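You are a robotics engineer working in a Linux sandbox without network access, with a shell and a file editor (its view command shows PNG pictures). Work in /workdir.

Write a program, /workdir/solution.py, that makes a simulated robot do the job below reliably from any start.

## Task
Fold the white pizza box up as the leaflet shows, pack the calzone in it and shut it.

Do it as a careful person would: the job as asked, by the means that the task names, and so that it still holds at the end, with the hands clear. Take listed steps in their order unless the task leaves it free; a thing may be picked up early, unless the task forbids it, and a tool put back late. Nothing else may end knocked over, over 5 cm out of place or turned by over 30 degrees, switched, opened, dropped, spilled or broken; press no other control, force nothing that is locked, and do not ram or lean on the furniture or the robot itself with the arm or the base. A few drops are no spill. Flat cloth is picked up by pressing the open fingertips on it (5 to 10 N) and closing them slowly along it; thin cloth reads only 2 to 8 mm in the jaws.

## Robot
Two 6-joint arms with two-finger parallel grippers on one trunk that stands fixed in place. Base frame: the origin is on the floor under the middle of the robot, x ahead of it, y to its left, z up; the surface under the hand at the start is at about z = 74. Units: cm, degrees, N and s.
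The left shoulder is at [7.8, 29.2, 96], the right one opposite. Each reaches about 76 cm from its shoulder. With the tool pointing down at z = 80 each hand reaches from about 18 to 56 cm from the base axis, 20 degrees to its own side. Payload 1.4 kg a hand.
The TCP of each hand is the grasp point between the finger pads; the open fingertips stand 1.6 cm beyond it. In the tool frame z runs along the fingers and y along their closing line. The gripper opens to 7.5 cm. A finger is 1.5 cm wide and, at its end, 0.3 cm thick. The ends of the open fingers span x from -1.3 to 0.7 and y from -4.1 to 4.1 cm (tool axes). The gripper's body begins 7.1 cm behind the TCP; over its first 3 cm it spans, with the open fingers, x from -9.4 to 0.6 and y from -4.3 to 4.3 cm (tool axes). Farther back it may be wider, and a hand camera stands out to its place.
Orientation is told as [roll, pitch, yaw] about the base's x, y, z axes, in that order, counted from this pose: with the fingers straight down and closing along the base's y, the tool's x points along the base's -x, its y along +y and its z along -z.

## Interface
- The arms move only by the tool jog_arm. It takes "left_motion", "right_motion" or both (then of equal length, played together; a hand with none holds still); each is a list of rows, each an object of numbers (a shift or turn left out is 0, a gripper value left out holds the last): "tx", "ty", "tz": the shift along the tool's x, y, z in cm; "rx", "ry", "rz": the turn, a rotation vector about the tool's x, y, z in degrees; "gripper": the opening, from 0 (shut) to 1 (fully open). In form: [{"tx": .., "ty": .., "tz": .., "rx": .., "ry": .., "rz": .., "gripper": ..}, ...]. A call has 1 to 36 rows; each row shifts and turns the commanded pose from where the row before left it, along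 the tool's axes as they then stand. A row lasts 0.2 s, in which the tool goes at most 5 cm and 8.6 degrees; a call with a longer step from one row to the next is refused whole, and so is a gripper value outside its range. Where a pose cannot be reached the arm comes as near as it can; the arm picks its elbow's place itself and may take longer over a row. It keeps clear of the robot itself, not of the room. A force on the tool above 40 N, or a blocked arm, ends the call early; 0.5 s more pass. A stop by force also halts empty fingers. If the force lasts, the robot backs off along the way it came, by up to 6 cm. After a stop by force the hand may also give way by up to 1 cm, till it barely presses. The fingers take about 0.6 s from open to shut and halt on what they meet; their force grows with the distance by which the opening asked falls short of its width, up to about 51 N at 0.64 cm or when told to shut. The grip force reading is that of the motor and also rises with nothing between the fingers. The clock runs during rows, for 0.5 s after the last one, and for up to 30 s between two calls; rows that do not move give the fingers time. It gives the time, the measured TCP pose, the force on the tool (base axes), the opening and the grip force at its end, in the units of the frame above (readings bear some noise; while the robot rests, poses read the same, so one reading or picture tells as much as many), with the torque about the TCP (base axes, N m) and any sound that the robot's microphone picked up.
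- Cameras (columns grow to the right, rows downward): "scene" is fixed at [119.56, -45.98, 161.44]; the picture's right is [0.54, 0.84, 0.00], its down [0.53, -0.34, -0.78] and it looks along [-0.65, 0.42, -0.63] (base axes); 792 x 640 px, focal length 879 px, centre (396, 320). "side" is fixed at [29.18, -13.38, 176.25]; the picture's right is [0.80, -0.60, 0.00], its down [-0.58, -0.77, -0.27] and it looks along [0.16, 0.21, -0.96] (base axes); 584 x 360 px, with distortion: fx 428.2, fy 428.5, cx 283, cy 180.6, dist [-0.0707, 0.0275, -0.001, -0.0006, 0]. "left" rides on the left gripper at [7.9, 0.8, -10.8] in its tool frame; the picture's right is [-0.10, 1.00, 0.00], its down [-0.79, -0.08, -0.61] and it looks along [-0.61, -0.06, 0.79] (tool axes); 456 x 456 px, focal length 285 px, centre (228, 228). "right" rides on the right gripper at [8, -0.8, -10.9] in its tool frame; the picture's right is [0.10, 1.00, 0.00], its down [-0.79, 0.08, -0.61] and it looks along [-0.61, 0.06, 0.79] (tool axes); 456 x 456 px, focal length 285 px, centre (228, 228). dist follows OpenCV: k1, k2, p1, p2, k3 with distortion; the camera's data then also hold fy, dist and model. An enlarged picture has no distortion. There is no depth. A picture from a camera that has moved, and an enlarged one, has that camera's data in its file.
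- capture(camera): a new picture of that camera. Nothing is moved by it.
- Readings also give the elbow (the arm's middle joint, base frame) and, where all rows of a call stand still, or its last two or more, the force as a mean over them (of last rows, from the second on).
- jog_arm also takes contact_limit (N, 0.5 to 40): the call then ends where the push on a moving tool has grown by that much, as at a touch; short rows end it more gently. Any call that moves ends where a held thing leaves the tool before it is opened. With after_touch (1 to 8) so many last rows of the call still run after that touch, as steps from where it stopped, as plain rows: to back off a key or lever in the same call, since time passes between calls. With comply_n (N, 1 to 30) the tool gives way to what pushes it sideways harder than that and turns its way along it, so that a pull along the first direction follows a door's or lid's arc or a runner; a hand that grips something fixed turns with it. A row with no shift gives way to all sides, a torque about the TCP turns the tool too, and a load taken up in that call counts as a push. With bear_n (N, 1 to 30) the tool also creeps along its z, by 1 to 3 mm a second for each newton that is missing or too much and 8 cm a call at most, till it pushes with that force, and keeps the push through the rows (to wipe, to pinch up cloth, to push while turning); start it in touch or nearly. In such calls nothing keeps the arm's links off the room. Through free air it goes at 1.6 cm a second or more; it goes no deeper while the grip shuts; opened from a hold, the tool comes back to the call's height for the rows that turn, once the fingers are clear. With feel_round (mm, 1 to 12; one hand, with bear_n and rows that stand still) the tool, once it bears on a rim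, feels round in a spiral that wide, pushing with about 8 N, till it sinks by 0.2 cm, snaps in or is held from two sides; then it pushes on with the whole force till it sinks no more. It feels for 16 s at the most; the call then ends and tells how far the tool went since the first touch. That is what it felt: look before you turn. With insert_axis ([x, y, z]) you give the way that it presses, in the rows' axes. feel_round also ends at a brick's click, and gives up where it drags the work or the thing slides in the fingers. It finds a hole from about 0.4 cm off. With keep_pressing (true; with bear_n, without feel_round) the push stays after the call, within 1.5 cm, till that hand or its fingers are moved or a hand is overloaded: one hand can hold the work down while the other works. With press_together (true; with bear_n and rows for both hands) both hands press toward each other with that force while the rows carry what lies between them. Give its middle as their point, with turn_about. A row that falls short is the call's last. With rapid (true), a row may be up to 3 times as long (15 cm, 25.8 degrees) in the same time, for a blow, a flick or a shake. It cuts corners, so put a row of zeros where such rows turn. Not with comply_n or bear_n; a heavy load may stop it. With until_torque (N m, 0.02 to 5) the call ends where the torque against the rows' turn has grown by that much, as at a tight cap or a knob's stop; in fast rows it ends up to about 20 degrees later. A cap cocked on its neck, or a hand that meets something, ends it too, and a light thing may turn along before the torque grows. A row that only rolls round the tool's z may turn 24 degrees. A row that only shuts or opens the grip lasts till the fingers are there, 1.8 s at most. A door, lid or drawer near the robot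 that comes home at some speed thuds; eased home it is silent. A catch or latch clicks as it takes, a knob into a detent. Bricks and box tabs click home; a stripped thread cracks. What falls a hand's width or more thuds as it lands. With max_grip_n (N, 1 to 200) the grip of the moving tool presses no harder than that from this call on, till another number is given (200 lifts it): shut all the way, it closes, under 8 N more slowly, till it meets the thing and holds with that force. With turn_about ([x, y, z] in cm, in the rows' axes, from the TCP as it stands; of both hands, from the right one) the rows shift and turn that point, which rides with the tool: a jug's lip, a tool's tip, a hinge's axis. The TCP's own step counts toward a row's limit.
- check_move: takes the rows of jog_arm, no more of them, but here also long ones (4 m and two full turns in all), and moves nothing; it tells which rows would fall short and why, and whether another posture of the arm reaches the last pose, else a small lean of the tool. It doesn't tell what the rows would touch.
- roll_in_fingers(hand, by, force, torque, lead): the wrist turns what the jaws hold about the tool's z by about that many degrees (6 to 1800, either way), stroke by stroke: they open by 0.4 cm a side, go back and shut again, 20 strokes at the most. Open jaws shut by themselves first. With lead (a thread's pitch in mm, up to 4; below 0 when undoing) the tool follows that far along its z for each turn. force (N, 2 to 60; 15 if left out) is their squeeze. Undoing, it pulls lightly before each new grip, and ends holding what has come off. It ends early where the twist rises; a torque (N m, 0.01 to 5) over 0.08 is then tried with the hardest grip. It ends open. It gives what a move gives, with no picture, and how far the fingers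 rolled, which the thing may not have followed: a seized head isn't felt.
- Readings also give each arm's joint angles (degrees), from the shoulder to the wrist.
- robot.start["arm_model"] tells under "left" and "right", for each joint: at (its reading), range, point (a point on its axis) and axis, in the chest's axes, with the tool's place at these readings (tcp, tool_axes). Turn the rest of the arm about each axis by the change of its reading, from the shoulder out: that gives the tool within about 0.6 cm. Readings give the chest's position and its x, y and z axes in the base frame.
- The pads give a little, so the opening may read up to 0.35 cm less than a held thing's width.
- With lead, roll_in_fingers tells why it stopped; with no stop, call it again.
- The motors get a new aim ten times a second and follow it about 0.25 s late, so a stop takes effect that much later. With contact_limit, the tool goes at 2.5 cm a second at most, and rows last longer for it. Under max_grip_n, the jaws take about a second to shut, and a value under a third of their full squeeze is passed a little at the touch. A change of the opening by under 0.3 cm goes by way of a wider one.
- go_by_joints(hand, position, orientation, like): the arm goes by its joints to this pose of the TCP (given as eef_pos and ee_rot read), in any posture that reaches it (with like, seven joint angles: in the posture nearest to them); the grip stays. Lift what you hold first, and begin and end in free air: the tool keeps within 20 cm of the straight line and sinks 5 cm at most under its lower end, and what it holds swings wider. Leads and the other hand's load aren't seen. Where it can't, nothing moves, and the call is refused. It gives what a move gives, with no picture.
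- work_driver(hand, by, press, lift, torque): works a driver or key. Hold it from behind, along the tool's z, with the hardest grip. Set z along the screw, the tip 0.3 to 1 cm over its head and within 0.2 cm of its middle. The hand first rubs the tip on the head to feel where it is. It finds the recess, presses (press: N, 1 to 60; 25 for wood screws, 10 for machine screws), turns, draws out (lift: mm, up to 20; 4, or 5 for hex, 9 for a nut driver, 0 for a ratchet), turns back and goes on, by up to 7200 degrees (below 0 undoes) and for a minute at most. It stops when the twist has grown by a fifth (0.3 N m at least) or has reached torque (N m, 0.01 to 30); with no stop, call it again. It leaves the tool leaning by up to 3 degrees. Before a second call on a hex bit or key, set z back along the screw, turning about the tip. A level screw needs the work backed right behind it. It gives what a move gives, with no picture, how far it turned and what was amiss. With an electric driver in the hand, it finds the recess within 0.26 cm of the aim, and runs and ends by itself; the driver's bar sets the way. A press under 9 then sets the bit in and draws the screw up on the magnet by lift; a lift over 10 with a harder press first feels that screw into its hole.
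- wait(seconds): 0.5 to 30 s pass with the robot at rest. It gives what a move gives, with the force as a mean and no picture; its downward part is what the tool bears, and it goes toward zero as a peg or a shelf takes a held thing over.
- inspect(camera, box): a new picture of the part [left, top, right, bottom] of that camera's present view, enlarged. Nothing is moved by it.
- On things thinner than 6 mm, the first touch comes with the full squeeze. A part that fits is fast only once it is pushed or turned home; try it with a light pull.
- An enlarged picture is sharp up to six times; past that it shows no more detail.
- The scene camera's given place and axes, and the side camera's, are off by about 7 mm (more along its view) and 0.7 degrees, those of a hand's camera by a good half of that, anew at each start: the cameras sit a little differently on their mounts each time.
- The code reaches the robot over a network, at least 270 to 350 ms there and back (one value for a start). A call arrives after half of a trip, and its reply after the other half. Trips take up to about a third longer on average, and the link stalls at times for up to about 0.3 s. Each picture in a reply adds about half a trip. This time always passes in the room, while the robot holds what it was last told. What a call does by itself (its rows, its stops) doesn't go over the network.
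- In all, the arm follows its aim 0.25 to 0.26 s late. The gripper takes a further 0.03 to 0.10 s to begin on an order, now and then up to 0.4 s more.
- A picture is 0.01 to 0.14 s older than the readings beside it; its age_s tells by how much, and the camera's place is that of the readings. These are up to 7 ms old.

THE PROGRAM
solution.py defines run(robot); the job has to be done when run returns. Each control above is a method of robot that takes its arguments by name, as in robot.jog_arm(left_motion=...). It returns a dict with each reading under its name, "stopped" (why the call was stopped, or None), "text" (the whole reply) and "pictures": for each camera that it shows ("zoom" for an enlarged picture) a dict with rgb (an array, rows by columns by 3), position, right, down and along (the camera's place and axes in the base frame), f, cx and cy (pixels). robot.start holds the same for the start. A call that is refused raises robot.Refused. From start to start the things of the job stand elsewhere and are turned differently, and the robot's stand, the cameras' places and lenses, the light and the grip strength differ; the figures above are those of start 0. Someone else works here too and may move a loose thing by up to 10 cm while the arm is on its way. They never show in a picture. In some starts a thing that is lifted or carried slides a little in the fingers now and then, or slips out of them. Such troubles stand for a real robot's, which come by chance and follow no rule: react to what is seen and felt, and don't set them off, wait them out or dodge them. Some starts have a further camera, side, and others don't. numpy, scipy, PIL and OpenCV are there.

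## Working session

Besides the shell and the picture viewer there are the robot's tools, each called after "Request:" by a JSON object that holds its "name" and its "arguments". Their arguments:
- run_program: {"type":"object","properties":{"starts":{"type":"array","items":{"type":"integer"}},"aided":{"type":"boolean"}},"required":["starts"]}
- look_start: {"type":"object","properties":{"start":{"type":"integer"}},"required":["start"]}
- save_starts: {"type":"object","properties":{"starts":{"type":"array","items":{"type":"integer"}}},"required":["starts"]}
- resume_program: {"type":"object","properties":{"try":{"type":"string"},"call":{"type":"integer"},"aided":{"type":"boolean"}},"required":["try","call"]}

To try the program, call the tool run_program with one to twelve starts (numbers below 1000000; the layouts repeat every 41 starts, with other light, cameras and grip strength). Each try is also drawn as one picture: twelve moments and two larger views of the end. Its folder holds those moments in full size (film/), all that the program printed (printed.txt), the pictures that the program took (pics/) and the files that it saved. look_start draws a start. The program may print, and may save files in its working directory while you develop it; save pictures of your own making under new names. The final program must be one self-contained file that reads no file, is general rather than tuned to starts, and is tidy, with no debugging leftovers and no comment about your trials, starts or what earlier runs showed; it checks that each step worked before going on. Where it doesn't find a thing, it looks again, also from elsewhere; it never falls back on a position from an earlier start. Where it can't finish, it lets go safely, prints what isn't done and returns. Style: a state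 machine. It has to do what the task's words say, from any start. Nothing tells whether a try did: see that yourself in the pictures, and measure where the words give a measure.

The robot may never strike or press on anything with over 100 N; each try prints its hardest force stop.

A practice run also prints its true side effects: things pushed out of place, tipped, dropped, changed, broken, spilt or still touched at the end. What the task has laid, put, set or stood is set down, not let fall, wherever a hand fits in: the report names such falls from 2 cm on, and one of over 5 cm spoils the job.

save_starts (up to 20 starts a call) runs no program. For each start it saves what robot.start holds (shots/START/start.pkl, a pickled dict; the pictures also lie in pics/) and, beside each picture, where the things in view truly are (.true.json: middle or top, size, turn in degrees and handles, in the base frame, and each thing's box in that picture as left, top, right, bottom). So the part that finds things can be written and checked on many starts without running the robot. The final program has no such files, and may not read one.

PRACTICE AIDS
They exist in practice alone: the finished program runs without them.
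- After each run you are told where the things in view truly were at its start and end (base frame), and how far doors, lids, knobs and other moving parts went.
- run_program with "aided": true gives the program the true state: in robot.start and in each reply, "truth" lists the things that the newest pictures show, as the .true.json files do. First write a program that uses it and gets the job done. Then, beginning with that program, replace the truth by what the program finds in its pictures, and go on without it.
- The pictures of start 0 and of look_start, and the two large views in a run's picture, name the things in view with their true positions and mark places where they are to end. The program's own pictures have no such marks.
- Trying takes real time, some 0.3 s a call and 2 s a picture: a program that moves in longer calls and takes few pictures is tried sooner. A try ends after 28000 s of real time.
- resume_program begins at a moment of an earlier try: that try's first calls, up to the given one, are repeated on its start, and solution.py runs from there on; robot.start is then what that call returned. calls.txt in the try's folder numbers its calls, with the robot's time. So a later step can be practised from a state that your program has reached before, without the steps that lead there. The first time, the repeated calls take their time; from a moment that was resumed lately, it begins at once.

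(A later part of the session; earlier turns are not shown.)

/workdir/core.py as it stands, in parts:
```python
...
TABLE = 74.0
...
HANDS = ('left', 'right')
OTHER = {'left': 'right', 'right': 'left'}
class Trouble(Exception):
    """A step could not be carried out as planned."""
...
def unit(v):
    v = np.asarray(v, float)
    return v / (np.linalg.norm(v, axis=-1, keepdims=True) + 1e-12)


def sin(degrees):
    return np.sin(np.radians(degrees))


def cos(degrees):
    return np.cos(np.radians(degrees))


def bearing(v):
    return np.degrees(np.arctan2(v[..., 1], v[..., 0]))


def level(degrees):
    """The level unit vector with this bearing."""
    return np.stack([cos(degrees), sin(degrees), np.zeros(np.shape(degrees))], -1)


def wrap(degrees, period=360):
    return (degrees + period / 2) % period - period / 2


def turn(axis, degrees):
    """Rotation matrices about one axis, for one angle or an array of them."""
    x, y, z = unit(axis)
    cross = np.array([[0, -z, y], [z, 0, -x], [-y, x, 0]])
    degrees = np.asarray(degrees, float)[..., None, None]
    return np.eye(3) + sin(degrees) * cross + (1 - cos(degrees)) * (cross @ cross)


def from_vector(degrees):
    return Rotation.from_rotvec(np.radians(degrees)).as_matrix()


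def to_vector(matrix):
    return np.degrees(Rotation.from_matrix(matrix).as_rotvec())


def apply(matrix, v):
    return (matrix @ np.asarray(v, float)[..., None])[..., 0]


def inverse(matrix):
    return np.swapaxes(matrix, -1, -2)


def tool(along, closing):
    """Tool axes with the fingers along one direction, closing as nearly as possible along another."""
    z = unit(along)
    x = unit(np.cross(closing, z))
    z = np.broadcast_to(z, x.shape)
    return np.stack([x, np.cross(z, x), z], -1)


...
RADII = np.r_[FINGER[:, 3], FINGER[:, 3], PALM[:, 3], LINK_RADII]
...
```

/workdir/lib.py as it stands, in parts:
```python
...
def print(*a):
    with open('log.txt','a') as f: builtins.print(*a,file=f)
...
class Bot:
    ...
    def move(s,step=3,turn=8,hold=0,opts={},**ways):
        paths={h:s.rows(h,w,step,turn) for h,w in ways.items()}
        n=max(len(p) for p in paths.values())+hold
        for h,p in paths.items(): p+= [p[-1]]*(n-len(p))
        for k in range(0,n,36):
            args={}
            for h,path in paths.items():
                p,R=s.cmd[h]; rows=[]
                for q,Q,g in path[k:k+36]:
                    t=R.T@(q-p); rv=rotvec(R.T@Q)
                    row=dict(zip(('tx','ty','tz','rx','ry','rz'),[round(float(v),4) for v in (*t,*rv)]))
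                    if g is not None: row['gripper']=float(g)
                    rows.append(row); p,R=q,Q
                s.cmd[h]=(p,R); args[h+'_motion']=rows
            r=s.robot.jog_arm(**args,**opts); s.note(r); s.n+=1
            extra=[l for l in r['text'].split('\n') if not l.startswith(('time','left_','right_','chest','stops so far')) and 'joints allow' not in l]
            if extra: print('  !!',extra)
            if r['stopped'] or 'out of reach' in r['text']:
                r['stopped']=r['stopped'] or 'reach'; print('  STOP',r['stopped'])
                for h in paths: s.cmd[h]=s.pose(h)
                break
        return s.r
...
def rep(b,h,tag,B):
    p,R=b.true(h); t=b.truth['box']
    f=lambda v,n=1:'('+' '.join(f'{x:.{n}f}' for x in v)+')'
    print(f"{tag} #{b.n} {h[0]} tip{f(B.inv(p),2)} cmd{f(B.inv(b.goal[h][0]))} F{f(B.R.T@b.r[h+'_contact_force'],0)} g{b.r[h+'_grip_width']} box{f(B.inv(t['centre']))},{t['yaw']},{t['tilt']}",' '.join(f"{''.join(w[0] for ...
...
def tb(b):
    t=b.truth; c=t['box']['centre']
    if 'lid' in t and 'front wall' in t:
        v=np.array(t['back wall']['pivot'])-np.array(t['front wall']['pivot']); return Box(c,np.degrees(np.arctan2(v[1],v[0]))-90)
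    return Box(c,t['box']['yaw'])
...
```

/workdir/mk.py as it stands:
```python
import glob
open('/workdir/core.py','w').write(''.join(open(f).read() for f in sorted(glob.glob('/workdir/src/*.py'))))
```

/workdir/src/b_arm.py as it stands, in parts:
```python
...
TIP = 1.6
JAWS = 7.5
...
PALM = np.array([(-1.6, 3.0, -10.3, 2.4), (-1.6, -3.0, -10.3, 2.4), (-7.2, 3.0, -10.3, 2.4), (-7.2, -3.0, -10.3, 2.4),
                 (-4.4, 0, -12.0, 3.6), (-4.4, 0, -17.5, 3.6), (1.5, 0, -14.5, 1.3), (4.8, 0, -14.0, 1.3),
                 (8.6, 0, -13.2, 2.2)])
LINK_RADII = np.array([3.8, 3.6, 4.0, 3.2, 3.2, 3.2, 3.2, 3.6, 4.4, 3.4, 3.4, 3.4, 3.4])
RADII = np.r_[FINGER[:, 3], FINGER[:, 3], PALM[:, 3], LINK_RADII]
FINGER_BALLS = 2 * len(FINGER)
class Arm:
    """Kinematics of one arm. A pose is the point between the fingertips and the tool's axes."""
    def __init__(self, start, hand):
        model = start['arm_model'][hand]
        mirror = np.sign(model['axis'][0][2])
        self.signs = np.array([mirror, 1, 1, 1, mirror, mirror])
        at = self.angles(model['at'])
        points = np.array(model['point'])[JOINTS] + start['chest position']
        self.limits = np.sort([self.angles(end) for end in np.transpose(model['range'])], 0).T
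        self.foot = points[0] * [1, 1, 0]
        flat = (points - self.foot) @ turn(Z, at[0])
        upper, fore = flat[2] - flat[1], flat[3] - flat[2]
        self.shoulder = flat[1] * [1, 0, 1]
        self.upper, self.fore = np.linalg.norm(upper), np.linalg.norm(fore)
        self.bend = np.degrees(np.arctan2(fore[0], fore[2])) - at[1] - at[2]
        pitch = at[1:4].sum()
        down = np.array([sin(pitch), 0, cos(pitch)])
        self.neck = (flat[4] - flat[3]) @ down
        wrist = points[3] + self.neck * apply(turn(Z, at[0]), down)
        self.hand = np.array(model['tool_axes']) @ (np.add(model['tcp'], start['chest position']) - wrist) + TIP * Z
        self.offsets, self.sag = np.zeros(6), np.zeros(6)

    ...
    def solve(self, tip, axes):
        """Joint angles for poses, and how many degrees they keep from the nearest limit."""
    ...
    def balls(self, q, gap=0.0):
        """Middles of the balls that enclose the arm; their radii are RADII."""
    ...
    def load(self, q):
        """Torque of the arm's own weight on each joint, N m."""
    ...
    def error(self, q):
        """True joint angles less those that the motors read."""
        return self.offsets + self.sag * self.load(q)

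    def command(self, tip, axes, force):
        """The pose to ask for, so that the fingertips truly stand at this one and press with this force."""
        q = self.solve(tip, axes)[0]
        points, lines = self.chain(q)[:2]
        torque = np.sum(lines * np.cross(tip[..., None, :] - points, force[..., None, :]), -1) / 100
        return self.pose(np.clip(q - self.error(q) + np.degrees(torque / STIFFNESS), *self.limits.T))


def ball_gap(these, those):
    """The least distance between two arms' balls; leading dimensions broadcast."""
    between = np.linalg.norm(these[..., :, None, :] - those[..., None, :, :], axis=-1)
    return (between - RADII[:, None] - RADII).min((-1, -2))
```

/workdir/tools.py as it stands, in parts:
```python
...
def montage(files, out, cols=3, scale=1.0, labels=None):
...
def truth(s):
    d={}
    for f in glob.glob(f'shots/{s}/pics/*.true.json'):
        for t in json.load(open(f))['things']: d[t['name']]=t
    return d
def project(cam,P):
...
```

```bash
cd /workdir && cat >> t2.py <<'E'
print('---')
def boxd(P,lo,hi):
    d=np.maximum(np.array(lo)-P,P-np.array(hi)); return np.linalg.norm(np.maximum(d,0),axis=-1)+np.minimum(d.max(-1),0)
for h,k,b,_ in body[:45]:
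    d=boxd(b[:-5],(-11,-42,85),(11,42,90))-RADII[:-5]; i=d.argmin()
    s=np.linalg.norm(b[:19,None]-b[None,21:],axis=-1)-RADII[:19,None]-RADII[21:]
    print(h,k,i,b[i],round(d[i],1),'self',round(s[:,1:].min(),1),[int(x) for x in np.unravel_index(s[:,1:].argmin(),s[:,1:].shape)])
E
python3 t2.py | sed -n '/---/,$p'
python3 - <<'E'
import pickle,numpy as np,cv2,sys
sys.path.insert(0,'/workdir'); import tools
ims=[]
for s in (5,0,9,14):
    st=pickle.load(open(f'/workdir/shots/{s}/start.pkl','rb')); c=st['pictures']['scene']; im=np.clip(c['rgb'][...,::-1]*1.7,0,255).astype(np.uint8).copy()
    lo,hi=(-11,-42,85),(11,42,90)
    import itertools
    V=np.array(list(itertools.product(*zip(lo,hi))),float)
    for a,b in itertools.combinations(V,2):
        if (a!=b).sum()==1: cv2.line(im,*[tuple(tools.project(c,p).astype(int).tolist()) for p in (a,b)],(0,255,0),1)
    ims.append(im)
tools.montage(ims,'/workdir/v/m.png',2,.75)
E
```

```text
---
left 8 18 [15.5  5.6 90.1] 2.3 self 5.9 [15, 0]
left 6 13 [15.1  5.4 90.1] 1.7 self 6.0 [15, 0]
left 7 13 [15.6  1.  90.2] 2.2 self 5.5 [15, 0]
right 8 18 [ 17.  -12.1  86.1] 3.8 self 6.1 [15, 0]
right 8 12 [ 18.4 -12.4  87.6] 5.0 self 5.5 [15, 0]
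right 7 6 [ 17.9 -18.6  83.7] 5.8 self 5.3 [15, 0]
right 8 4 [15.2 -1.3 87.2] 2.4 self 6.2 [15, 0]
right 7 12 [13.4  6.4 88.5] 0.0 self 5.6 [15, 0]
left 7 18 [10.6 -1.4 92.8] 0.6 self 5.8 [15, 0]
right 8 12 [15.  -9.7 89.5] 1.6 self 5.9 [15, 0]
left 8 8 [18.1  9.6 85.9] 5.3 self 6.2 [15, 0]
right 7 18 [15.4 -3.5 85.3] 2.2 self 6.1 [15, 0]
right 7 12 [14.5 -9.1 92.3] 1.8 self 5.9 [15, 0]
left 6 9 [14.7 14.5 90.9] 2.0 self 5.5 [15, 0]
right 7 18 [11.2 -2.  95.2] 3.0 self 5.7 [15, 0]
right 8 18 [ 17.1 -15.   89.3] 3.9 self 5.9 [15, 0]
right 8 12 [12.4  2.  89. ] -1.0 self 5.6 [15, 0]
right 6 10 [15.  -6.5 88.1] 1.6 self 6.0 [15, 0]
right 7 3 [15.5 -2.5 87.7] 2.7 self 5.4 [15, 0]
right 6 3 [16.7 -3.3 89.4] 3.9 self 5.3 [15, 0]
right 8 4 [17.4  0.2 84.6] 4.6 self 6.0 [15, 0]
right 8 3 [17.  -6.5 85.6] 4.2 self 5.5 [15, 0]
right 7 12 [11.2  4.1 91.2] -1.1 self 5.1 [15, 0]
right 6 12 [17.5 -6.4 89.5] 4.1 self 6.2 [15, 0]
left 6 9 [15.9  2.9 88.4] 3.1 self 5.3 [15, 0]
left 5 9 [15.7  1.9 89. ] 2.9 self 5.8 [15, 0]
right 8 18 [16.2 -7.  92. ] 3.4 self 5.9 [15, 0]
right 8 12 [14.1 -4.5 88.9] 0.7 self 6.2 [15, 0]
right 8 12 [13.8 -4.5 92.3] 1.2 self 5.8 [15, 0]
left 6 18 [16.2 19.1 90.2] 3.0 self 6.1 [15, 0]
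left 6 13 [16.3  8.3 88.8] 2.9 self 5.6 [15, 0]
right 8 18 [15.2 -6.9 94.5] 3.9 self 5.2 [15, 0]
left 7 18 [14.2 22.3 94. ] 2.9 self 5.0 [18, 9]
left 6 8 [16.2  4.1 90.7] 3.5 self 5.2 [15, 0]
left 8 18 [15.  10.1 89.8] 1.8 self 5.9 [15, 0]
right 8 18 [ 11.8 -18.   91.3] -0.7 self 6.0 [15, 0]
left 8 13 [18.1 22.3 88.6] 4.7 self 5.5 [15, 0]
right 8 12 [16.1 -0.5 91.1] 2.8 self 5.9 [15, 0]
right 7 4 [14.4 -7.4 89.5] 1.6 self 6.0 [15, 0]
left 8 18 [15.5 -6.6 94.1] 3.9 self 5.0 [15, 0]
right 8 12 [16.2 -5.2 89.8] 2.8 self 6.2 [15, 0]
right 7 18 [  6.5 -22.4  93.3] 1.1 self 5.1 [18, 9]
right 6 12 [15.4 -4.4 85.8] 2.0 self 5.8 [15, 0]
left 9 13 [16.8  6.1 87.7] 3.4 self 6.1 [15, 0]
right 8 18 [ 17.7 -29.5  82.3] 5.1 self 6.0 [15, 0]
```

View /workdir/v/m.png

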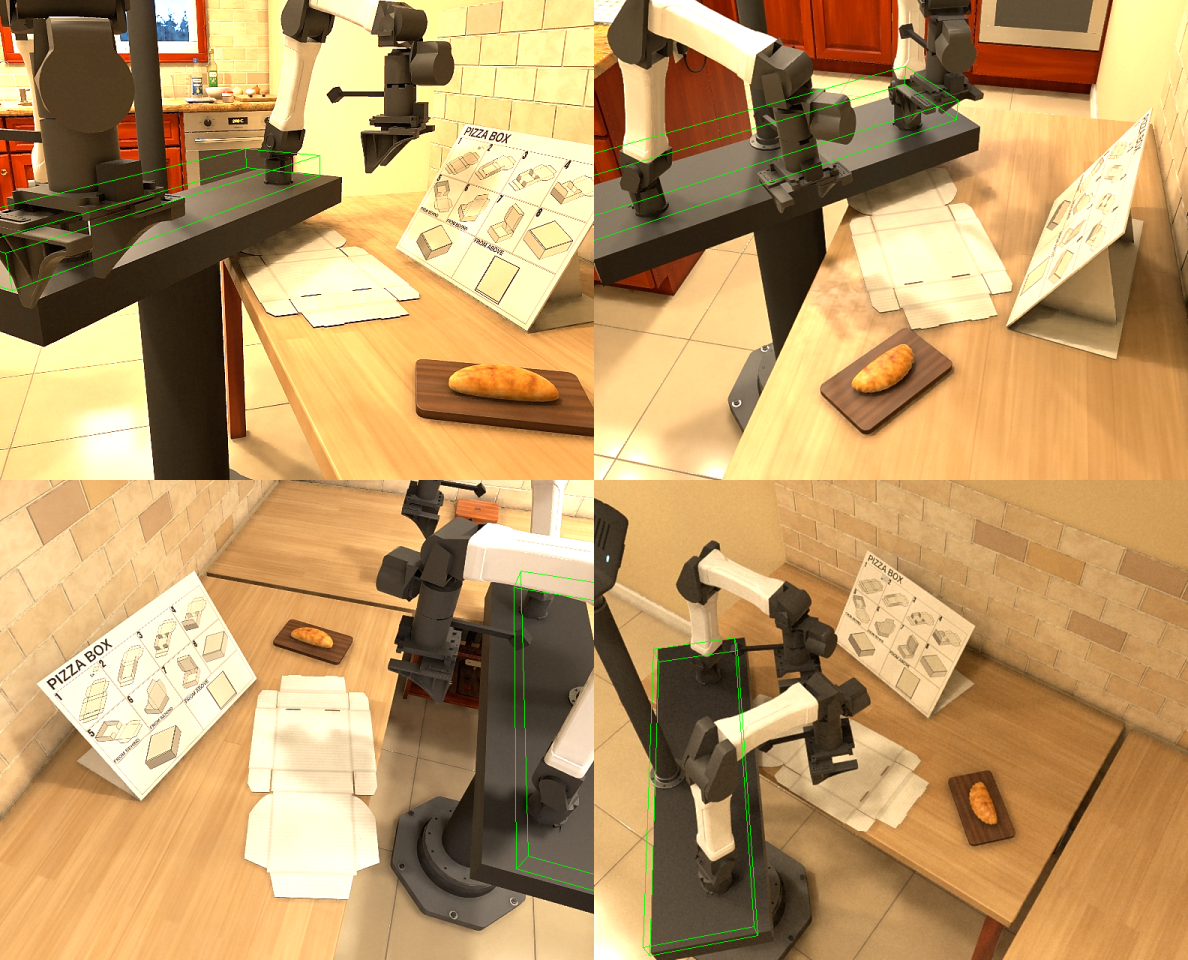

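```bash
cd /workdir && python3 - <<'E'
import pickle,numpy as np,cv2,sys,itertools
sys.path.insert(0,'/workdir'); import tools
from scipy.optimize import least_squares
C={s:pickle.load(open(f'/workdir/shots/{s}/start.pkl','rb'))['pictures']['scene'] for s in (5,0,9,14)}
obs=[(5,(1,1,1),(340,176)),(5,(1,1,0),(340,202)),(0,(1,1,1),(385,122)),(0,(1,1,0),(385,150)),(5,(1,-1,1),(38,309)),(5,(1,-1,0),(45,345)),(0,(1,-1,0),(8,284)),(14,(0,1,1),(59,168)),(14,(1,-1,1),(179,456)),(14,(0,-1,1),(54,472)),(9,(1,1,1),(479,385))]
def f(x):
    return np.concatenate([tools.project(C[s],[x[a],x[2]*b,x[3+c]])-np.array(uv)/.75 for s,(a,b,c),uv in obs])
r=least_squares(f,[-8,15,40,80,85],loss='soft_l1',f_scale=4); print(r.x.round(1),r.fun.round(0))
E
```

```text
[-11.5  16.8  42.9  79.2  85.1] [ 3.  1.  3. -2. -5.  9. -8.  0. -2. -9. -3.  2. -1. -0.  5. 15. 18. -2.
 -1. 12.  0. -2.]
```

```bash
cd /workdir && cat >> t2.py <<'E'
print('===')
for lo,hi in (((-12,-43,79),(16,43,85)),((-12,-43,79),(17,43,85))):
    print(np.sort([(boxd(b[:-5],lo,hi)-RADII[:-5]).min() for h,k,b,_ in body]))
    ok=[min((boxd(A[h].balls(Q[h],gap)[:,:-5],lo,hi)-RADII[:-5]).min() for h in HANDS) for Q,gap,t in D if 'body' not in t]; print(np.sort(ok)[:20])
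E
python3 t2.py | sed -n '/===/,$p'; python3 - <<'E'
import sys; sys.path.insert(0,'/workdir')
import os; os.chdir('/workdir')
import tools,json
t=tools.truth(22)
for k in ('pizza box leaflet','serving board','calzone','white pizza box lid','white pizza box'): print(t[k])
E
cat lay.py | head -40
```

```text
===
[-2.3 -2.2 -2.1 -2.  -2.  -1.9 -1.8 -1.7 -1.6 -1.6 -1.6 -1.4 -1.3 -1.2 -1.1 -1.1 -1.  -1.  -1.  -0.9 -0.9 -0.9 -0.9 -0.8 -0.8 -0.7 -0.7 -0.7 -0.6 -0.6 -0.6 -0.5 -0.5 -0.5 -0.5 -0.5 -0.4 -0.4 -0.4
 -0.4 -0.4 -0.2 -0.1 -0.1 -0.1 -0.1  0.2  0.2  0.2  0.3  0.3  0.3  0.4  0.4  0.5  0.5  0.5  0.6  0.8  0.8  0.8  1.1  1.1  1.3  1.8  1.8]
[-1.7 -0.4  0.1  0.1  0.2  0.3  0.3  0.4  0.4  0.4  0.6  0.6  0.7  0.7  0.8  0.8  1.   1.   1.   1. ]
[-3.3 -3.  -2.9 -2.7 -2.7 -2.6 -2.3 -2.2 -2.2 -2.2 -2.1 -2.  -1.9 -1.9 -1.8 -1.8 -1.7 -1.7 -1.6 -1.5 -1.5 -1.5 -1.5 -1.5 -1.4 -1.4 -1.4 -1.4 -1.3 -1.3 -1.2 -1.2 -1.2 -1.1 -1.1 -1.1 -1.1 -1.1 -1.1
 -1.1 -0.9 -0.8 -0.8 -0.8 -0.8 -0.7 -0.7 -0.6 -0.6 -0.5 -0.5 -0.5 -0.4 -0.4 -0.3 -0.2 -0.2 -0.2  0.2  0.2  0.3  0.5  0.6  1.   1.   1.4]
[-2.7 -1.4 -0.7 -0.5 -0.5 -0.4 -0.4 -0.3 -0.2 -0.  -0.   0.   0.1  0.1  0.1  0.1  0.2  0.2  0.3  0.3]
from tools import *; from lib import *
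ims=[]
for s in range(30):
    st=pickle.load(open(f'shots/{s}/start.pkl','rb')); t=truth(s)
    x0,x1,y0,y1,k=-10,90,-45,60,2.6
    im=topview(st['pictures']['scene'],74.2,x0,x1,y0,y1,k)
    px=lambda p:(int((y1-p[1])*k),int((x1-p[0])*k))
    for y in (30,-30): cv2.circle(im,px((6,y)),int(48*k),(0,255,0),1); cv2.circle(im,px((6,y)),3,(0,255,0),-1)
    cv2.line(im,px((11,40)),px((11,-40)),(255,0,0),1)
    b=t['white pizza box']; B=Box(b['centre'],b['yaw'])
    o=[B(*p) for p in [(-8.4,-20.5),(8.4,-20.5),(8.8,-14.8),(14,-14.8),(14,14.8),(8.5,14.8),(12.7,20),(12.7,29.4),(6.5,36.2),(-6.5,36.2),(-12.7,29.4),(-12.7,20),(-8.5,14.8),(-14,14.8),(-14,-14.8),(-8.8,-14.8)]]
    cv2.polylines(im,[np.array([px(p) for p in o])],True,(0,0,255),1)
    ims.append(im); print(s,b['centre'][:2],b['yaw'],t['calzone']['centre'][:2],t['calzone']['yaw'],[n for n in t if 'pizza' not in n and n!='calzone'], 'side' in st['pictures'])
montage(ims,'v/m.png',6,1,list(range(30)))Traceback (most recent call last):
  File "<stdin>", line 5, in <module>
KeyError: 'pizza box leaflet'
```

```bash
cd /workdir && sed -i 's/LINK_RADII = np.array(\[3.8, 3.6, 4.0,/LINK_RADII = np.array([4.5, 3.8, 4.6,/' src/b_arm.py && cat > src/c_box.py <<'E'


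# ---------------------------------------------------------------- the box

CARD = 0.3
SIDES = {'left': -1, 'right': 1}
ENDS = {'front': -1, 'back': 1}
# A panel hangs on its parent at a point, reaches out from it in a direction and has an outline. All are
# given in the flat blank: from the middle of the base, u to the right and v toward the lid.
Panel = namedtuple('Panel', 'parent hinge out outline')
Block = namedtuple('Block', 'middle axes half')


def blank_panels():
    def whole(half):
        return half + [(-u, v) for u, v in reversed(half)]

    panels = {
        'base': Panel(None, (0, 0), (0, -1), whole([(8.65, -9.15), (8.65, 9.15)])),
        'front wall': Panel('base', (0, -9.15), (0, -1), whole([(8.82, -14.46), (8.82, -9.15)])),
        'wall top': Panel('front wall', (0, -14.46), (0, -1), whole([(8.42, -15.12), (8.42, -14.46)])),
        'inner wall': Panel('wall top', (0, -15.12), (0, -1), whole(
            [(3.0, -20.37), (3.25, -20.7), (6.3, -20.7), (6.55, -20.37), (8.13, -20.37), (8.42, -15.12)])),
        'back wall': Panel('base', (0, 9.15), (0, 1), whole([(8.7, 9.15), (8.7, 14.46)])),
        'lid': Panel('back wall', (0, 14.46), (0, 1), whole([(8.33, 14.46), (8.33, 31.79)])),
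        'lid flap': Panel('lid', (0, 31.79), (0, 1), whole([(7.7, 31.85), (6.56, 36.25)]))}
    wing = [(8.2, 15.0), (9.03, 15.15), (10.07, 15.83), (11.03, 16.94), (11.9, 18.4), (12.74, 19.95), (12.74, 29.4),
            (8.2, 31.2)]
    ear = [(9.05, 8.82), (13.83, 8.82), (13.83, 12.8), (12.85, 14.8), (9.05, 14.8)]
    for side, s in SIDES.items():
        panels[f'{side} side'] = Panel('base', (8.65 * s, 0), (s, 0),
                                       [(8.65 * s, -8.9), (13.98 * s, -8.9), (13.98 * s, 8.9), (8.65 * s, 8.9)][::s])
        panels[f'{side} lid wing'] = Panel('lid', (8.2 * s, 24.5), (s, 0), [(u * s, v) for u, v in wing][::s])
        for end, e in ENDS.items():
            panels[f'{side} {end} ear'] = Panel(f'{side} side', (8.65 * s, 8.82 * e), (0, e),
                                                [(u * s, v * e) for u, v in ear][::s * e])
    return {name: Panel(p.parent, np.r_[p.hinge, 0.0], np.r_[p.out, 0.0], np.array([(u, v, 0) for u, v in p.outline]))
            for name, p in panels.items()}


PANELS = blank_panels()


def width(name):
    """How far a panel reaches from its crease."""
    panel = PANELS[name]
    return ((panel.outline - panel.hinge) @ panel.out).max()


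def carried_by(name):
    """A panel and all that hang on it."""
    return [name] + [other for child, p in PANELS.items() if p.parent == name for other in carried_by(child)]


class Box:
    """Where the box lies, and by how many degrees each crease is folded."""

    def __init__(self, middle, yaw, angles=None):
        self.middle, self.yaw = np.array([middle[0], middle[1], TABLE]), float(yaw)
        self.angles = {**dict.fromkeys(PANELS, 0.0), **(angles or {})}
        self.axes = turn(Z, yaw)
        self.u, self.v = self.axes[:, 0], self.axes[:, 1]

    def folded(self, angles):
        return Box(self.middle, self.yaw, {**self.angles, **angles})

    def at(self, u, v, height=0.0):
        return self.middle + apply(self.axes, np.stack(np.broadcast_arrays(u, v, height), -1))

    def frame(self, name):
        """The turn and the shift that take a panel's middle plane from the flat blank to the room."""
        panel = PANELS[name]
        if panel.parent is None:
            return self.axes, self.middle + Z * CARD / 2
        axes, shift = self.frame(panel.parent)
        fold = turn(np.cross(panel.out, Z), self.angles[name])
        return axes @ fold, shift + axes @ (panel.hinge - fold @ panel.hinge)

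    def crease(self, name):
        """A point on a panel's crease, the way it points when flat, and the way it folds."""
        axes, shift = self.frame(PANELS[name].parent)
        return shift + axes @ PANELS[name].hinge, axes @ PANELS[name].out, axes[:, 2]

    def outline(self, name):
        axes, shift = self.frame(name)
        return shift + PANELS[name].outline @ axes.T

    def blocks(self, without=()):
        """The panels that stand off the table, as things to keep clear of."""
        blocks = []
        for name, panel in PANELS.items():
            if name not in without and self.outline(name)[:, 2].max() > TABLE + 1.8:
                axes, shift = self.frame(name)
                low, high = panel.outline.min(0), panel.outline.max(0)
                blocks.append(Block(shift + axes @ (low + high) / 2, axes, (high - low + Z * CARD) / 2))
        return blocks
E
cat > src/d_hands.py <<'E'


# ---------------------------------------------------------------- moving the hands

# The point between the fingertips, the tool's axes, the opening and the force to press with.
Pose = namedtuple('Pose', 'tip axes gap force')
NO_FORCE = np.zeros(3)
FULL_GRIP = 200


def between(a, b, share):
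    axes = a.axes @ from_vector(to_vector(a.axes.T @ b.axes) * share)
    return Pose(a.tip + (b.tip - a.tip) * share, axes, b.gap, a.force + (b.force - a.force) * share)


def tcp(tip, axes):
    return tip - TIP * axes[..., 2]


class Hands:
    """Takes the fingertips along paths in the room, allowing for the arms' errors and their give."""

    def __init__(self, robot, start):
        self.robot, self.reply = robot, robot.start
        self.arms = {hand: Arm(start, hand) for hand in HANDS}
        self.aim, self.goal = {}, {}
        for hand in HANDS:
            self.settle(hand, self.opening(hand))

    def note(self, reply):
        if 'left_joint angles' in reply:
            self.reply = reply
        return reply

    def read(self, hand):
        return self.arms[hand].angles(self.reply[f'{hand}_joint angles'])

    def joints(self, hand):
        return self.read(hand) + self.arms[hand].error(self.read(hand))

    def pose(self, hand):
        return self.arms[hand].pose(self.joints(hand))

    def opening(self, hand):
        return self.reply[f'{hand}_grip_width']

    def balls(self, hand):
        return self.arms[hand].balls(self.joints(hand), self.opening(hand))

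    def settle(self, hand, gap=None):
        """Take the place where a free hand has come to rest as the one that it is told to be at."""
        self.aim[hand] = self.arms[hand].pose(self.read(hand))
        self.goal[hand] = Pose(*self.pose(hand), self.goal[hand].gap if gap is None else gap, NO_FORCE)

    def wait(self, seconds):
        for part in np.diff(np.r_[np.arange(0, seconds, 30), seconds]):
            self.note(self.robot.wait(seconds=float(max(part, 0.5))))

    def play(self, paths, pace=3.0, **options):
        """Take one hand or both through lists of poses, at up to pace cm a row. Tells why they stopped short."""
        last = {hand: self.goal[hand] for hand in paths}
        steps = {hand: [] for hand in paths}
        for poses in zip(*paths.values()):
            count = max(self.rows_for(last[hand], pose, pace) for hand, pose in zip(paths, poses))
            for hand, pose in zip(paths, poses):
                steps[hand] += [between(last[hand], pose, k / count) for k in range(1, count + 1)]
                last[hand] = pose
        rows = self.rows(steps)
        self.goal.update(last)
        for first in range(0, len(rows[next(iter(rows))]), 36):
            reply = self.note(self.robot.jog_arm(
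                **{f'{hand}_motion': rows[hand][first:first + 36] for hand in rows}, **options))
            trouble = reply['stopped'] or ('out of reach' if 'out of reach' in reply['text'] else None)
            if trouble:
                for hand in paths:
                    self.settle(hand, self.opening(hand))
                return trouble
        return None

    def move(self, hand, path, pace=3.0, **options):
        trouble = self.play({hand: path}, pace, **options)
        if trouble:
            raise Trouble(f'the {hand} hand was stopped: {trouble}')

    @staticmethod
    def rows_for(a, b, pace):
        shift = max(np.linalg.norm(b.tip - a.tip), np.linalg.norm(tcp(b.tip, b.axes) - tcp(a.tip, a.axes)))
        swing = np.linalg.norm(to_vector(a.axes.T @ b.axes))
        return int(max(shift / pace, swing / min(8, 3.5 * pace), np.linalg.norm(b.force - a.force) / 4)) + 1

    def rows(self, steps):
        rows = {hand: [] for hand in steps}
        aims = {hand: [Pose(*self.arms[hand].command(p.tip, p.axes, p.force), p.gap, NO_FORCE) for p in poses]
                for hand, poses in steps.items()}
        for poses in zip(*aims.values()):
            begin = {hand: Pose(*self.aim[hand], 0, NO_FORCE) for hand in steps}
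            count = max(self.rows_for(begin[hand], pose, 4.8) for hand, pose in zip(steps, poses))
            for hand, pose in zip(steps, poses):
                for k in range(1, count + 1):
                    (tip, axes), new = self.aim[hand], between(begin[hand], pose, k / count)
                    step = np.r_[axes.T @ (tcp(new.tip, new.axes) - tcp(tip, axes)), to_vector(axes.T @ new.axes),
                                 np.clip(pose.gap / JAWS, 0, 1)]
                    rows[hand].append(dict(zip(('tx', 'ty', 'tz', 'rx', 'ry', 'rz', 'gripper'), step.round(4).tolist())))
                    self.aim[hand] = new.tip, new.axes
        return rows
E
cat > src/e_plan.py <<'E'


# ---------------------------------------------------------------- planning

BEAM = Block(np.array([2.3, 0, 82.0]), np.eye(3), np.array([14.3, 43, 3.0]))
MAST = Block(np.array([-1.0, 0, 110.0]), np.eye(3), np.array([5, 5, 25.0]))
ARM_ROOM = 1.2
ON_HAND = FINGER_BALLS + len(PALM)
# Ways to do one stroke: tips[way, moment], axes[way, moment], gaps[moment], forces[moment] and cost[way].
Ways = namedtuple('Ways', 'tips axes gaps forces cost')
Plan = namedtuple('Plan', 'cost hand path balls')


def block_gap(points, blocks):
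    """The distance of each point from the nearest block."""
    gap = np.full(points.shape[:-1], 99.0)
    for block in blocks:
        beyond = np.abs((points - block.middle) @ block.axes) - block.half
        gap = np.minimum(gap, np.linalg.norm(np.maximum(beyond, 0), axis=-1) + np.minimum(beyond.max(-1), 0))
    return gap


def clearance(balls, things, card, swept=()):
    """By how much an arm has more room than it needs: from the robot, the table, other things and the card.

    The fingers alone may come near the swept card.
    """
    room = block_gap(balls, card) - RADII
    room[..., :-2] = np.minimum(room, block_gap(balls, [BEAM, MAST]) - RADII - 1.0)[..., :-2]
    room = np.minimum(room, block_gap(balls, things) - RADII - 1.0)
    body = np.minimum(block_gap(balls, swept), balls[..., 2] - TABLE) - RADII - 0.4
    own = np.linalg.norm(balls[..., :ON_HAND, None, :] - balls[..., None, -7:, :], axis=-1) - RADII[:ON_HAND, None]
    return np.minimum(np.minimum(room.min(-1), body[..., FINGER_BALLS:].min(-1)), own.min((-1, -2)) - 5.5)


def leaning(toward, degrees):
    """The fingers' direction when their tips lean from straight down toward a level direction."""
    degrees = np.asarray(degrees, float)[..., None]
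    return -Z * cos(degrees) + toward * sin(degrees)


def attitudes(leans, bearings=12, rolls=12):
    """Tool axes that lean by these angles to all sides, rolled all the way round."""
    pointing = [leaning(level(b), lean) for lean in leans for b in np.arange(0, 360, 360 / bearings if lean else 360)]
    return tool(np.array(pointing)[:, None], level(np.arange(0, 360, 360 / rolls))).reshape(-1, 3, 3)


def lean_of(axes):
    return np.degrees(np.arccos(np.clip(-axes[..., 2, 2], -1, 1)))


def bulge(axes, direction):
    """How far the end of the shut fingers stands out from its middle in a direction."""
    x, y, _ = np.moveaxis(np.abs(apply(inverse(axes), direction)), -1, 0)
    return 0.75 * x + 0.3 * y


def overhang(axes, direction):
    """By how many degrees the flank of the shut fingers that faces this way draws back from their tip."""
    edges = unit([(0, 0.25, -1), (0, -0.25, -1), (-0.84, 0.25, -1), (-0.84, -0.25, -1)])
    return -np.degrees(np.arcsin((apply(inverse(axes), direction) @ edges.T).max(-1)))


def feasible(arm, hand, ways, things, card, swept=(), most=40):
    """The best ways that one arm can take, as plans."""
    tips, axes = ways.tips, np.broadcast_to(ways.axes, ways.tips.shape + (3,))
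    q, room = arm.solve(tips, axes)
    room = np.where(np.abs(np.diff(q, axis=1)).max((1, 2), initial=0) < 60, room.min(1), -1)
    cost = ways.cost + 0.02 * np.maximum(14 - room, 0) ** 2
    good = np.flatnonzero(room > 3)
    good = good[np.argsort(cost[good])][:12 * most]
    balls = arm.balls(q[good], ways.gaps)
    clear = clearance(balls, things, card, swept).min(1, initial=9)
    cost = cost[good] + 0.4 * np.maximum(1.5 - clear, 0) ** 2
    return [Plan(cost[k], hand, [Pose(*pose) for pose in zip(tips[good[k]], axes[good[k]], ways.gaps, ways.forces)],
                 balls[k]) for k in np.argsort(cost) if clear[k] > 0][:most]


def best_pair(works, helps):
    """The best plan for the work, with one for the other hand that keeps out of its way."""
    best = (np.inf, None, None)
    for work in sorted(works, key=lambda plan: plan.cost):
        others = helps[OTHER[work.hand]]
        if not others or work.cost + others[0].cost >= best[0]:
            continue
        moments = work.balls[np.linspace(0, len(work.balls) - 1, 7).round().astype(int)]
        gaps = ball_gap(np.array([plan.balls[-1] for plan in others])[:, None], moments).min(1)
        costs = work.cost + np.array([plan.cost for plan in others]) + 0.25 * np.maximum(4.5 - gaps, 0) ** 2
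        costs[gaps < ARM_ROOM] = np.inf
        if costs.min() < best[0]:
            best = (costs.min(), work, others[costs.argmin()])
    return best


def route(arm, begin, end, gap, things, card, other):
    """Joint angles that lead from one posture to another with room to spare, or None."""
    def legs(a, b):
        return a[..., None, :] + (b - a)[..., None, :] * np.linspace(0, 1, 14)[:, None]

    def room(q):
        balls = arm.balls(q, gap)
        return np.minimum(np.minimum(clearance(balls, things, card), ball_gap(balls, other) - ARM_ROOM),
                          balls[..., :FINGER_BALLS, 2].min(-1) - TABLE - 2)

    def free(a, b):
        a, b = np.broadcast_arrays(a, b)
        q = legs(a, b)
        tips = arm.pose(q)[0]
        need = 2.0
        for place, spare in zip(places, spares):
            need = np.minimum(need, spare - 0.3 + 0.2 * np.linalg.norm(tips - place, axis=-1))
        return (room(q) >= need).all(-1)

    places, spares = arm.pose(np.array([begin, end]))[0], room(np.array([begin, end]))
    if free(begin, end):
        return [end]
    random = np.random.default_rng(0)
    for spread in (12, 25, 45):
        stops = begin + (end - begin) * random.uniform(-0.1, 1.1, (160, 1)) + random.normal(0, spread, (160, 6))
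        stops = np.clip(stops - [0, spread / 2, 0, 0, 0, 0], *(arm.limits + [8, -8]).T)
        stops[:, 2] = np.maximum(stops[:, 2], 25)
        stops = stops[room(stops) > 2]
        stops = stops[np.argsort(np.linalg.norm(stops - begin, axis=1) + np.linalg.norm(stops - end, axis=1))][:70]
        out, home = free(begin, stops), free(stops, end)
        if (out & home).any():
            return [stops[out & home][0], end]
        for first in stops[out][:6]:
            onward = stops[home][:12][free(first, stops[home][:12])]
            if len(onward):
                return [first, onward[0], end]
    return None
E
cat > src/f_work.py <<'E'


# ---------------------------------------------------------------- working with one hand while the other holds

PIN_FORCE = 12.0
HOVER = 7.5


def pin_ways(spots, costs):
    """Shut fingers come down on one of some spots of the card and press on it."""
    axes = attitudes((0, 15, 30, 42), 8, 8)
    tips = spots[:, None] + Z * bulge(axes, -Z)[:, None]
    tips = tips[:, :, None] + Z * np.array([HOVER, 3, 0])[:, None]
    cost = np.asarray(costs)[:, None] + (lean_of(axes) / 35) ** 2
    return Ways(tips.reshape(-1, 3, 3), np.tile(axes, (len(spots), 1, 1))[:, None], np.zeros(3), np.zeros((3, 3)),
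                cost.ravel())


class Bench:
    """Both arms at work on the box, among the things that are to stay as they are."""

    def __init__(self, hands):
        self.hands, self.arms = hands, hands.arms
        self.box, self.things, self.pin = None, [], None

    def parked(self, hand):
        side = 1 if hand == 'left' else -1
        return np.array([-12.0 * side, -12, 105, 70, 90, 0])

    def travel(self, hand, end, gap, grip=FULL_GRIP):
        """Take a free hand to a posture; the other makes way if it has to and can."""
        hands, arm, other = self.hands, self.arms[hand], OTHER[hand]

        def find():
            return route(arm, hands.joints(hand), end, gap, self.things, self.box.blocks(), hands.balls(other))

        stops = find()
        if stops is None and not (self.pin and self.pin.hand == other):
            self.park(other)
            stops = find()
        if stops is None:
            raise Trouble(f'no clear way for the {hand} arm')
        path, last = [], hands.joints(hand)
        for stop in stops:
            count = int(np.abs(stop - last).max() / 3) + 2
            path += [Pose(*arm.pose(q), gap, NO_FORCE) for q in np.linspace(last, stop, count)[1:]]
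            last = stop
        hands.settle(hand)
        hands.move(hand, thinned(path), 4.5, max_grip_n=grip)
        hands.settle(hand)

    def park(self, hand):
        if self.pin and self.pin.hand == hand:
            self.unpin()
        if np.abs(self.hands.joints(hand) - self.parked(hand)).max() > 10:
            pin, self.pin = self.pin, Plan(0, OTHER[hand], None, None)
            try:
                self.travel(hand, self.parked(hand), self.hands.goal[hand].gap)
            finally:
                self.pin = pin

    def approach(self, plan):
        first = plan.path[0]
        self.travel(plan.hand, self.arms[plan.hand].solve(first.tip, first.axes)[0], first.gap)

    def plans(self, ways, touched=(), swept=(), hands=HANDS, most=40):
        card = self.box.blocks(touched)
        return [plan for hand in hands for plan in feasible(self.arms[hand], hand, ways, self.things, card, swept, most)]

    def alone(self, ways, touched=(), hands=HANDS):
        """Choose the best way for one hand, and bring it to the start of it."""
        plans = self.plans(ways, touched, hands=hands)
        if not plans:
            raise Trouble('neither arm reaches there')
        plan = min(plans, key=lambda plan: plan.cost)
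        self.unpin()
        if ball_gap(plan.balls, self.hands.balls(OTHER[plan.hand])).min() < 3:
            self.park(OTHER[plan.hand])
        self.approach(plan)
        return plan

    def choose(self, ways, pins, touched=(), swept=(), hands=HANDS):
        works = self.plans(ways, touched, swept, hands)
        helps = {hand: self.plans(pins, (), hands=[hand], most=120) for hand in HANDS
                 if any(work.hand != hand for work in works)}
        return best_pair(works, helps)

    def pinned(self, ways, pins, touched=(), swept=(), hands=HANDS):
        """Choose ways for both hands, press the card down with one and bring the other to its start."""
        _, work, pin = self.choose(ways, pins, touched, swept, hands)
        if work is None:
            raise Trouble('the two arms do not fit there together')
        self.unpin()
        if ball_gap(pin.balls, self.hands.balls(work.hand)).min() < 3:
            self.park(work.hand)
        self.approach(pin)
        self.hands.move(pin.hand, pin.path[1:2])
        self.hands.settle(pin.hand)
        self.pin = pin
        self.hands.move(pin.hand, [pin.path[2], pin.path[2]._replace(force=-Z * PIN_FORCE)], 1.5)
        self.approach(work)
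        return work

    def unpin(self):
        if self.pin:
            pin, self.pin = self.pin, None
            if ball_gap(pin.balls, self.hands.balls(OTHER[pin.hand])).min() < ARM_ROOM:
                self.pin = pin
                self.park(OTHER[pin.hand])
                self.pin = None
            self.hands.move(pin.hand, pin.path[::-1])
            self.hands.settle(pin.hand)


def thinned(path):
    """Every pose of a dense path that a row at full speed would end on."""
    kept = [path[0]]
    for pose, after in zip(path[1:], path[2:]):
        if Hands.rows_for(kept[-1], after, 4.5) > 1:
            kept.append(pose)
    return kept + path[-1:]
E
cat > src/g_folds.py <<'E'


# ---------------------------------------------------------------- strokes on the card

def ray(out, fold, degrees):
    """The way that a panel points from its crease when it is folded so far."""
    degrees = np.asarray(degrees, float)[..., None]
    return out * cos(degrees) + fold * sin(degrees)


def pinch_ways(box, name, places=(0, -3, 3)):
    """One fingertip presses on the card while the other pinches a flat panel's edge up, which breaks its crease."""
    hinge, out, _ = box.crease(name)
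    along = np.cross(out, Z)
    rolls = np.array([-3, -3, -3, -3, 0, 12, 24, 36, 36, 36, 0])
    rises = np.array([HOVER, 2, 0, 0, 0, 0, 0, 0, 0.5, 2.5, HOVER])
    forces = -Z * np.array([0, 0, 0, 18, 18, 18, 18, 18, 0, 0, 0])[:, None]
    tips, axes, cost = [], [], []
    for place, tilt, flip in itertools.product(places, range(-40, 41, 10), (1, -1)):
        upright = tool(leaning(along, tilt), out * flip)
        middle = hinge + along * place + out * (width(name) + 0.6 - JAWS / 2) + Z * 0.75 * abs(sin(tilt))
        inner = middle - out * JAWS / 2 + Z * CARD / 2
        rolled = turn(along, np.maximum(rolls, 0) * (rises < HOVER))
        tips.append(inner + apply(rolled, middle - inner) + Z * rises[:, None] + out * np.r_[[0] * 9, 1, 2][:, None])
        axes.append(turn(along, rolls) @ upright)
        cost.append((tilt / 25) ** 2 + (place / 5) ** 2)
    return Ways(np.array(tips), np.array(axes), np.full(len(rolls), JAWS), forces, np.array(cost))


def sweep_ways(box, name, top, push, places=(0, -3, 3)):
    """Shut fingers get under the raised edge of a panel and take it over its crease."""
    hinge, out, _ = box.crease(name)
    edge, begin = width(name), box.angles[name]
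    radius = edge - 0.9
    axes = attitudes((15, 25, 35, 45, 55))
    wedge = overhang(axes, -out)
    axes, wedge = axes[wedge > 0], wedge[wedge > 0]
    angles = np.r_[np.arange(max(begin, 10) + 8, top - 8, 14), top]
    normals = ray(out, Z, angles + 90)
    low = max(0.35, edge * sin(begin) - 1.8)
    entry = hinge + out * (edge * cos(begin) + np.array([1.8, 1.8, 1.3, -0.1]))[:, None]
    entry = entry + Z * (np.array([HOVER, 2.5, low, low]) - CARD / 2)[:, None]
    entry = entry + (out * bulge(axes, -out)[:, None] + Z * bulge(axes, -Z)[:, None])[:, None]
    arc = hinge + ray(out, Z, angles) * radius - normals * (CARD / 2 + bulge(axes[:, None], normals))[..., None]
    tips = np.concatenate([entry, arc], 1) + (np.cross(out, Z) * np.array(places)[:, None])[:, None, None]
    forces = np.r_[np.zeros((4, 3)), normals * np.interp(angles, (30, top), (0.6 * push, push))[:, None]]
    cost = (np.maximum(20 - wedge, 0) / 12) ** 2 + (lean_of(axes) / 45) ** 2 + (np.array(places)[:, None] / 5) ** 2
    return Ways(tips.reshape(-1, len(forces), 3), np.tile(axes, (len(places), 1, 1))[:, None], np.zeros(len(forces)),
                forces, cost.ravel())


def ear_ways(box, name, top=158, push=2.0):
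    """A fingertip takes an ear round low down, where its push does not tip the side wall over."""
    hinge, out, fold = box.crease(name)
    up = np.cross(out, fold) * np.sign(np.cross(out, fold)[2])
    angles = np.r_[[min(box.angles[name], 60)] * 3, np.linspace(min(box.angles[name], 60), top, 11), top, top]
    backs = np.r_[2.2, 2.2, 1.6, [0] * 11, 1.5, 2.5]
    normals, rays = ray(out, fold, angles + 90), ray(out, fold, angles)
    contact = hinge + rays * 4.4 + up * 1.5
    contact[:, 2] = TABLE + np.maximum(contact[:, 2] - TABLE - 0.3, 1.2) + np.r_[HOVER, 2.5, [0] * 12, 0.5, HOVER - 1]
    base = attitudes((0, 15, 30, 45), 8, 12)[:, None]
    wanted = np.interp(angles, (30, 80, 100, 130), (4, -45, -45, 0))
    tilt = np.zeros((len(base), len(angles)))
    spindles = np.cross(-up, normals)
    for _ in range(4):
        axes = Rotation.from_rotvec(np.radians(tilt)[..., None].reshape(-1, 1) * np.tile(spindles, (len(base), 1)))
        axes = axes.as_matrix().reshape(tilt.shape + (3, 3)) @ base
        tilt = np.maximum(tilt + wanted - overhang(axes, normals), 0)
    tips = contact - normals * (CARD / 2 + backs + bulge(axes, normals))[..., None] + Z * bulge(axes, -Z)[..., None]
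    forces = normals * push * (backs == 0)[:, None]
    cost = (lean_of(axes).max(1) / 40) ** 2 + (tilt.max(1) / 40) ** 2
    return Ways(tips, axes, np.zeros(len(angles)), forces, cost)


def spots_on(box, us, vs, best):
    us, vs = (grid.ravel() for grid in np.meshgrid(us, vs))
    return pin_ways(box.at(us, vs, CARD), (np.hypot(us - best[0], vs - best[1]) / 6) ** 2)
E
cat > dev.py <<'E'
import builtins, pickle, time
from core import *
import core, tools
np.set_printoptions(suppress=True,precision=2,linewidth=200)
def print(*a):
    with open('log.txt','a') as f: builtins.print(*a,file=f)
core.print=print
CAL={22:{'left':([-0.8,-0.44,-0.02,0.71,-0.18,1.1],[0,0.02,0.09,0.68,0.07,0.79]),'right':([1.25,-4.26,4.09,-5.53,0.61,-1.45],[0,0.24,-0.1,0.22,2.13,0.4])}}
def start(n): return pickle.load(open(f'/workdir/shots/{n}/start.pkl','rb'))
def things22():
    return [Block(np.array([52,40,87.3]),turn(Z,-45),np.array([21,9.7,13.3])),Block(np.array([62.6,-18,76.]),turn(Z,-144),np.array([10,10,2.2]))]
class Spy:
    def __init__(s,robot): s.r=robot; s.start=robot.start; s.Refused=robot.Refused; s.truth={}; s.n=0; s.take(robot.start)
    def take(s,r):
        for t in r.get('truth') or []: s.truth[t['name'].replace('white pizza box ','').replace('white pizza ','')]=t
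    def __getattr__(s,k):
        def f(**a):
            r=getattr(s.r,k)(**a); s.n+=1; s.take(r)
            extra=[l[:200] for l in r['text'].split('\n') if l and not l.startswith(('time','left_','right_','chest','stops so far')) and 'joints allow' not in l]
            if extra and k in('jog_arm','wait'): print('  !!',s.n,extra)
            return r
        return f
def short(k): return ''.join(w[0] for w in k.split())
class Dev(Bench):
    def __init__(s,robot,n=22,base=0):
        s.spy=Spy(robot); s.spy.n=base; s.st=start(n); super().__init__(Hands(s.spy,s.st))
        for h in HANDS:
            s.arms[h].offsets=s.arms[h].signs*CAL[n][h][0]; s.arms[h].sag=np.array(CAL[n][h][1]); s.hands.settle(h)
        s.things=things22(); s.look()
    def look(s,tag='',cam='scene',hand=None):
        for c in cam.split(): s.hands.note(s.spy.capture(camera=c))
        t=s.spy.truth; b=t['box']; yaw=b['yaw']
        if 'front wall' in t and 'back wall' in t and abs(b['tilt'])<3:
            y=bearing(np.array(t['back wall']['pivot'])-t['front wall']['pivot'])-90
            if abs(wrap(y-yaw))<1: yaw=y
        s.box=Box(b['centre'],yaw,{k:v['now'] for k,v in t.items() if 'now' in v})
        x=''
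        if hand:
            g=s.hands.goal[hand]; f=lambda v,n=1:'('+' '.join(f'{x:.{n}f}' for x in v)+')'; B=s.box
            x=f"{hand[0]} tip{f((s.hands.pose(hand)[0]-B.middle)@B.axes)} goal{f((g.tip-B.middle)@B.axes)} F{f(np.array(s.hands.reply[hand+'_contact_force'])@B.axes,0)} g{s.hands.opening(hand)}"
        print(f"#{s.spy.n} t{s.hands.reply['time']:.0f} {tag} {x} box({b['centre'][0]},{b['centre'][1]},{yaw:.1f},{b['tilt']})",' '.join(f'{short(k)}={v:.0f}' for k,v in s.box.angles.items() if abs(v)>1))
    def tell(s,p):
        a=p.path[len(p.path)//2].axes; print(f'   {p.hand} cost {p.cost:.1f} z',a[:,2]@s.box.axes,'x',a[:,0]@s.box.axes,'pin',s.pin and ((s.pin.path[-1].tip-s.box.middle)@s.box.axes,s.pin.path[0].axes[:,2]@s.box.axes))
    def zoom(s,P,size,cam='scene'):
        c=s.st['pictures'][cam]; uv=tools.project(c,np.array(P)); w=size*c['f']/np.dot(np.array(P)-c['position'],c['along'])/2; H,W=c['rgb'].shape[:2]
        s.spy.inspect(camera=cam,box=[int(max(0,uv[0]-w)),int(max(0,uv[1]-w*H/W)),int(min(W,uv[0]+w)),int(min(H,uv[1]+w*H/W))])
    def pinch(s,name,**k):
        p=s.alone(pinch_ways(s.box,name,**k),carried_by(name)); s.tell(p); H=s.hands; h=p.hand; P=p.path
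        H.move(h,P[1:2]); H.settle(h)
        H.move(h,[P[2],P[3],P[3]]+[P[3]._replace(gap=0)]*6+[q._replace(gap=0) for q in P[4:8]],1.0,max_grip_n=10)
        ease=P[7]._replace(force=P[7].force*.3)
        H.move(h,[ease]*5+P[8:],2.5,max_grip_n=200); H.settle(h); s.look('pinched '+name)
    def sweep(s,name,pins,top=150,push=5,holds=(),**k):
        p=s.pinned(sweep_ways(s.box,name,top,push,**k),pins,carried_by(name)); s.tell(p); H=s.hands; h=p.hand; P=p.path
        H.move(h,P[1:2]); H.settle(h); H.move(h,P[2:]+P[-1:],1.0); s.look('top',h,h)
        for t in holds: H.wait(t)
        if holds: s.look('held',h,h)
        back=[q._replace(force=NO_FORCE,tip=q.tip-unit(q.force)*.3) for q in P[:6:-1]]
        H.move(h,back+[P[0]],1.8); H.settle(h); s.look('swept '+name)
    def ear(s,name,pins,hold=0,**k):
        p=s.pinned(ear_ways(s.box,name,**k),pins,carried_by(PANELS[name].parent)); s.tell(p); H=s.hands; h=p.hand; P=p.path
        H.move(h,P[1:2]); H.settle(h)
        for a,b in ((2,6),(6,10),(10,14)): H.move(h,P[a:b],1.0); s.look('ear',h,h)
        if hold: H.wait(hold)
        H.move(h,P[14:],1.5); H.settle(h); s.look('folded '+name)
E
python3 mk.py; cat > t3.py <<'E'
from dev import *
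from builtins import print
class R: start=start(22)
b=Bench(Hands(R,R.start)); b.things=things22()
b.box=Box((38.5,2.6),47.7)
def show(t,c,w,p=None):
    if w is None: print(t,'none'); return
    a=w.path[len(w.path)//2].axes; print(t,round(c,1),w.hand,round(w.cost,1),'z',a[:,2]@b.box.axes,'x',a[:,0]@b.box.axes,p and ((p.path[-1].tip-b.box.middle)@b.box.axes,p.path[0].axes[:,2]@b.box.axes))
for n in('left side','right side','inner wall','left lid wing','right lid wing','lid flap'):
    t=time.time(); P=b.plans(pinch_ways(b.box,n),carried_by(n)); w=min(P,key=lambda p:p.cost) if P else None; show('pinch '+n,time.time()-t,w)
for side,s in SIDES.items():
    n=side+' side'; b.box=b.box.folded({n:15}); t=time.time()
    show('sweep '+n,*b.choose(sweep_ways(b.box,n,150,5),spots_on(b.box,[-1*s,-3*s],[-5,0,5],(-2*s,0)),carried_by(n))); print(time.time()-t)
    b.box=b.box.folded({n:85})
for side,s in SIDES.items():
  for end,e in ENDS.items():
    n=f'{side} {end} ear'; t=time.time()
    show(n,*b.choose(ear_ways(b.box,n),spots_on(b.box,[-4,0,4],[-5*e,-2*e,e],(0,-2*e)),carried_by(side+' side'))); print(time.time()-t)
for h in HANDS: print(b.arms[h].pose(b.parked(h))[0],clearance(b.arms[h].balls(b.parked(h)),b.things,[]))
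E
python3 t3.py
```

```text
pinch left side 0.0 left 0.1 z [-0.21  0.   -0.98] x [ 0.  1. -0.] None
pinch right side 0.0 left 0.2 z [ 0.2  -0.17 -0.96] x [ 0.04  0.98 -0.17] None
pinch inner wall none
pinch left lid wing none
pinch right lid wing 0.0 left 0.7 z [ 0.2   0.34 -0.92] x [-0.07  0.94  0.33] None
pinch lid flap none
sweep left side 0.6 right 0.6 z [ 0.56  0.12 -0.82] x [0.29 0.9  0.33] (array([3. , 0. , 0.3]), array([ 0.,  0., -1.]))
0.2650623321533203
sweep right side none
0.06049537658691406
left front ear 1.4 right 1.0 z [ 0.26 -0.01 -0.97] x [-0.21  0.97 -0.07] (array([0.  , 5.  , 0.38]), array([-0.01, -0.26, -0.97]))
0.6052212715148926
left back ear none
0.09608674049377441
right front ear none
0.014768838882446289
right back ear none
0.051001548767089844
[ 30.04  24.9  100.71] 5.769289517173
[ 30.04 -24.89 100.72] 5.773583153886648
```

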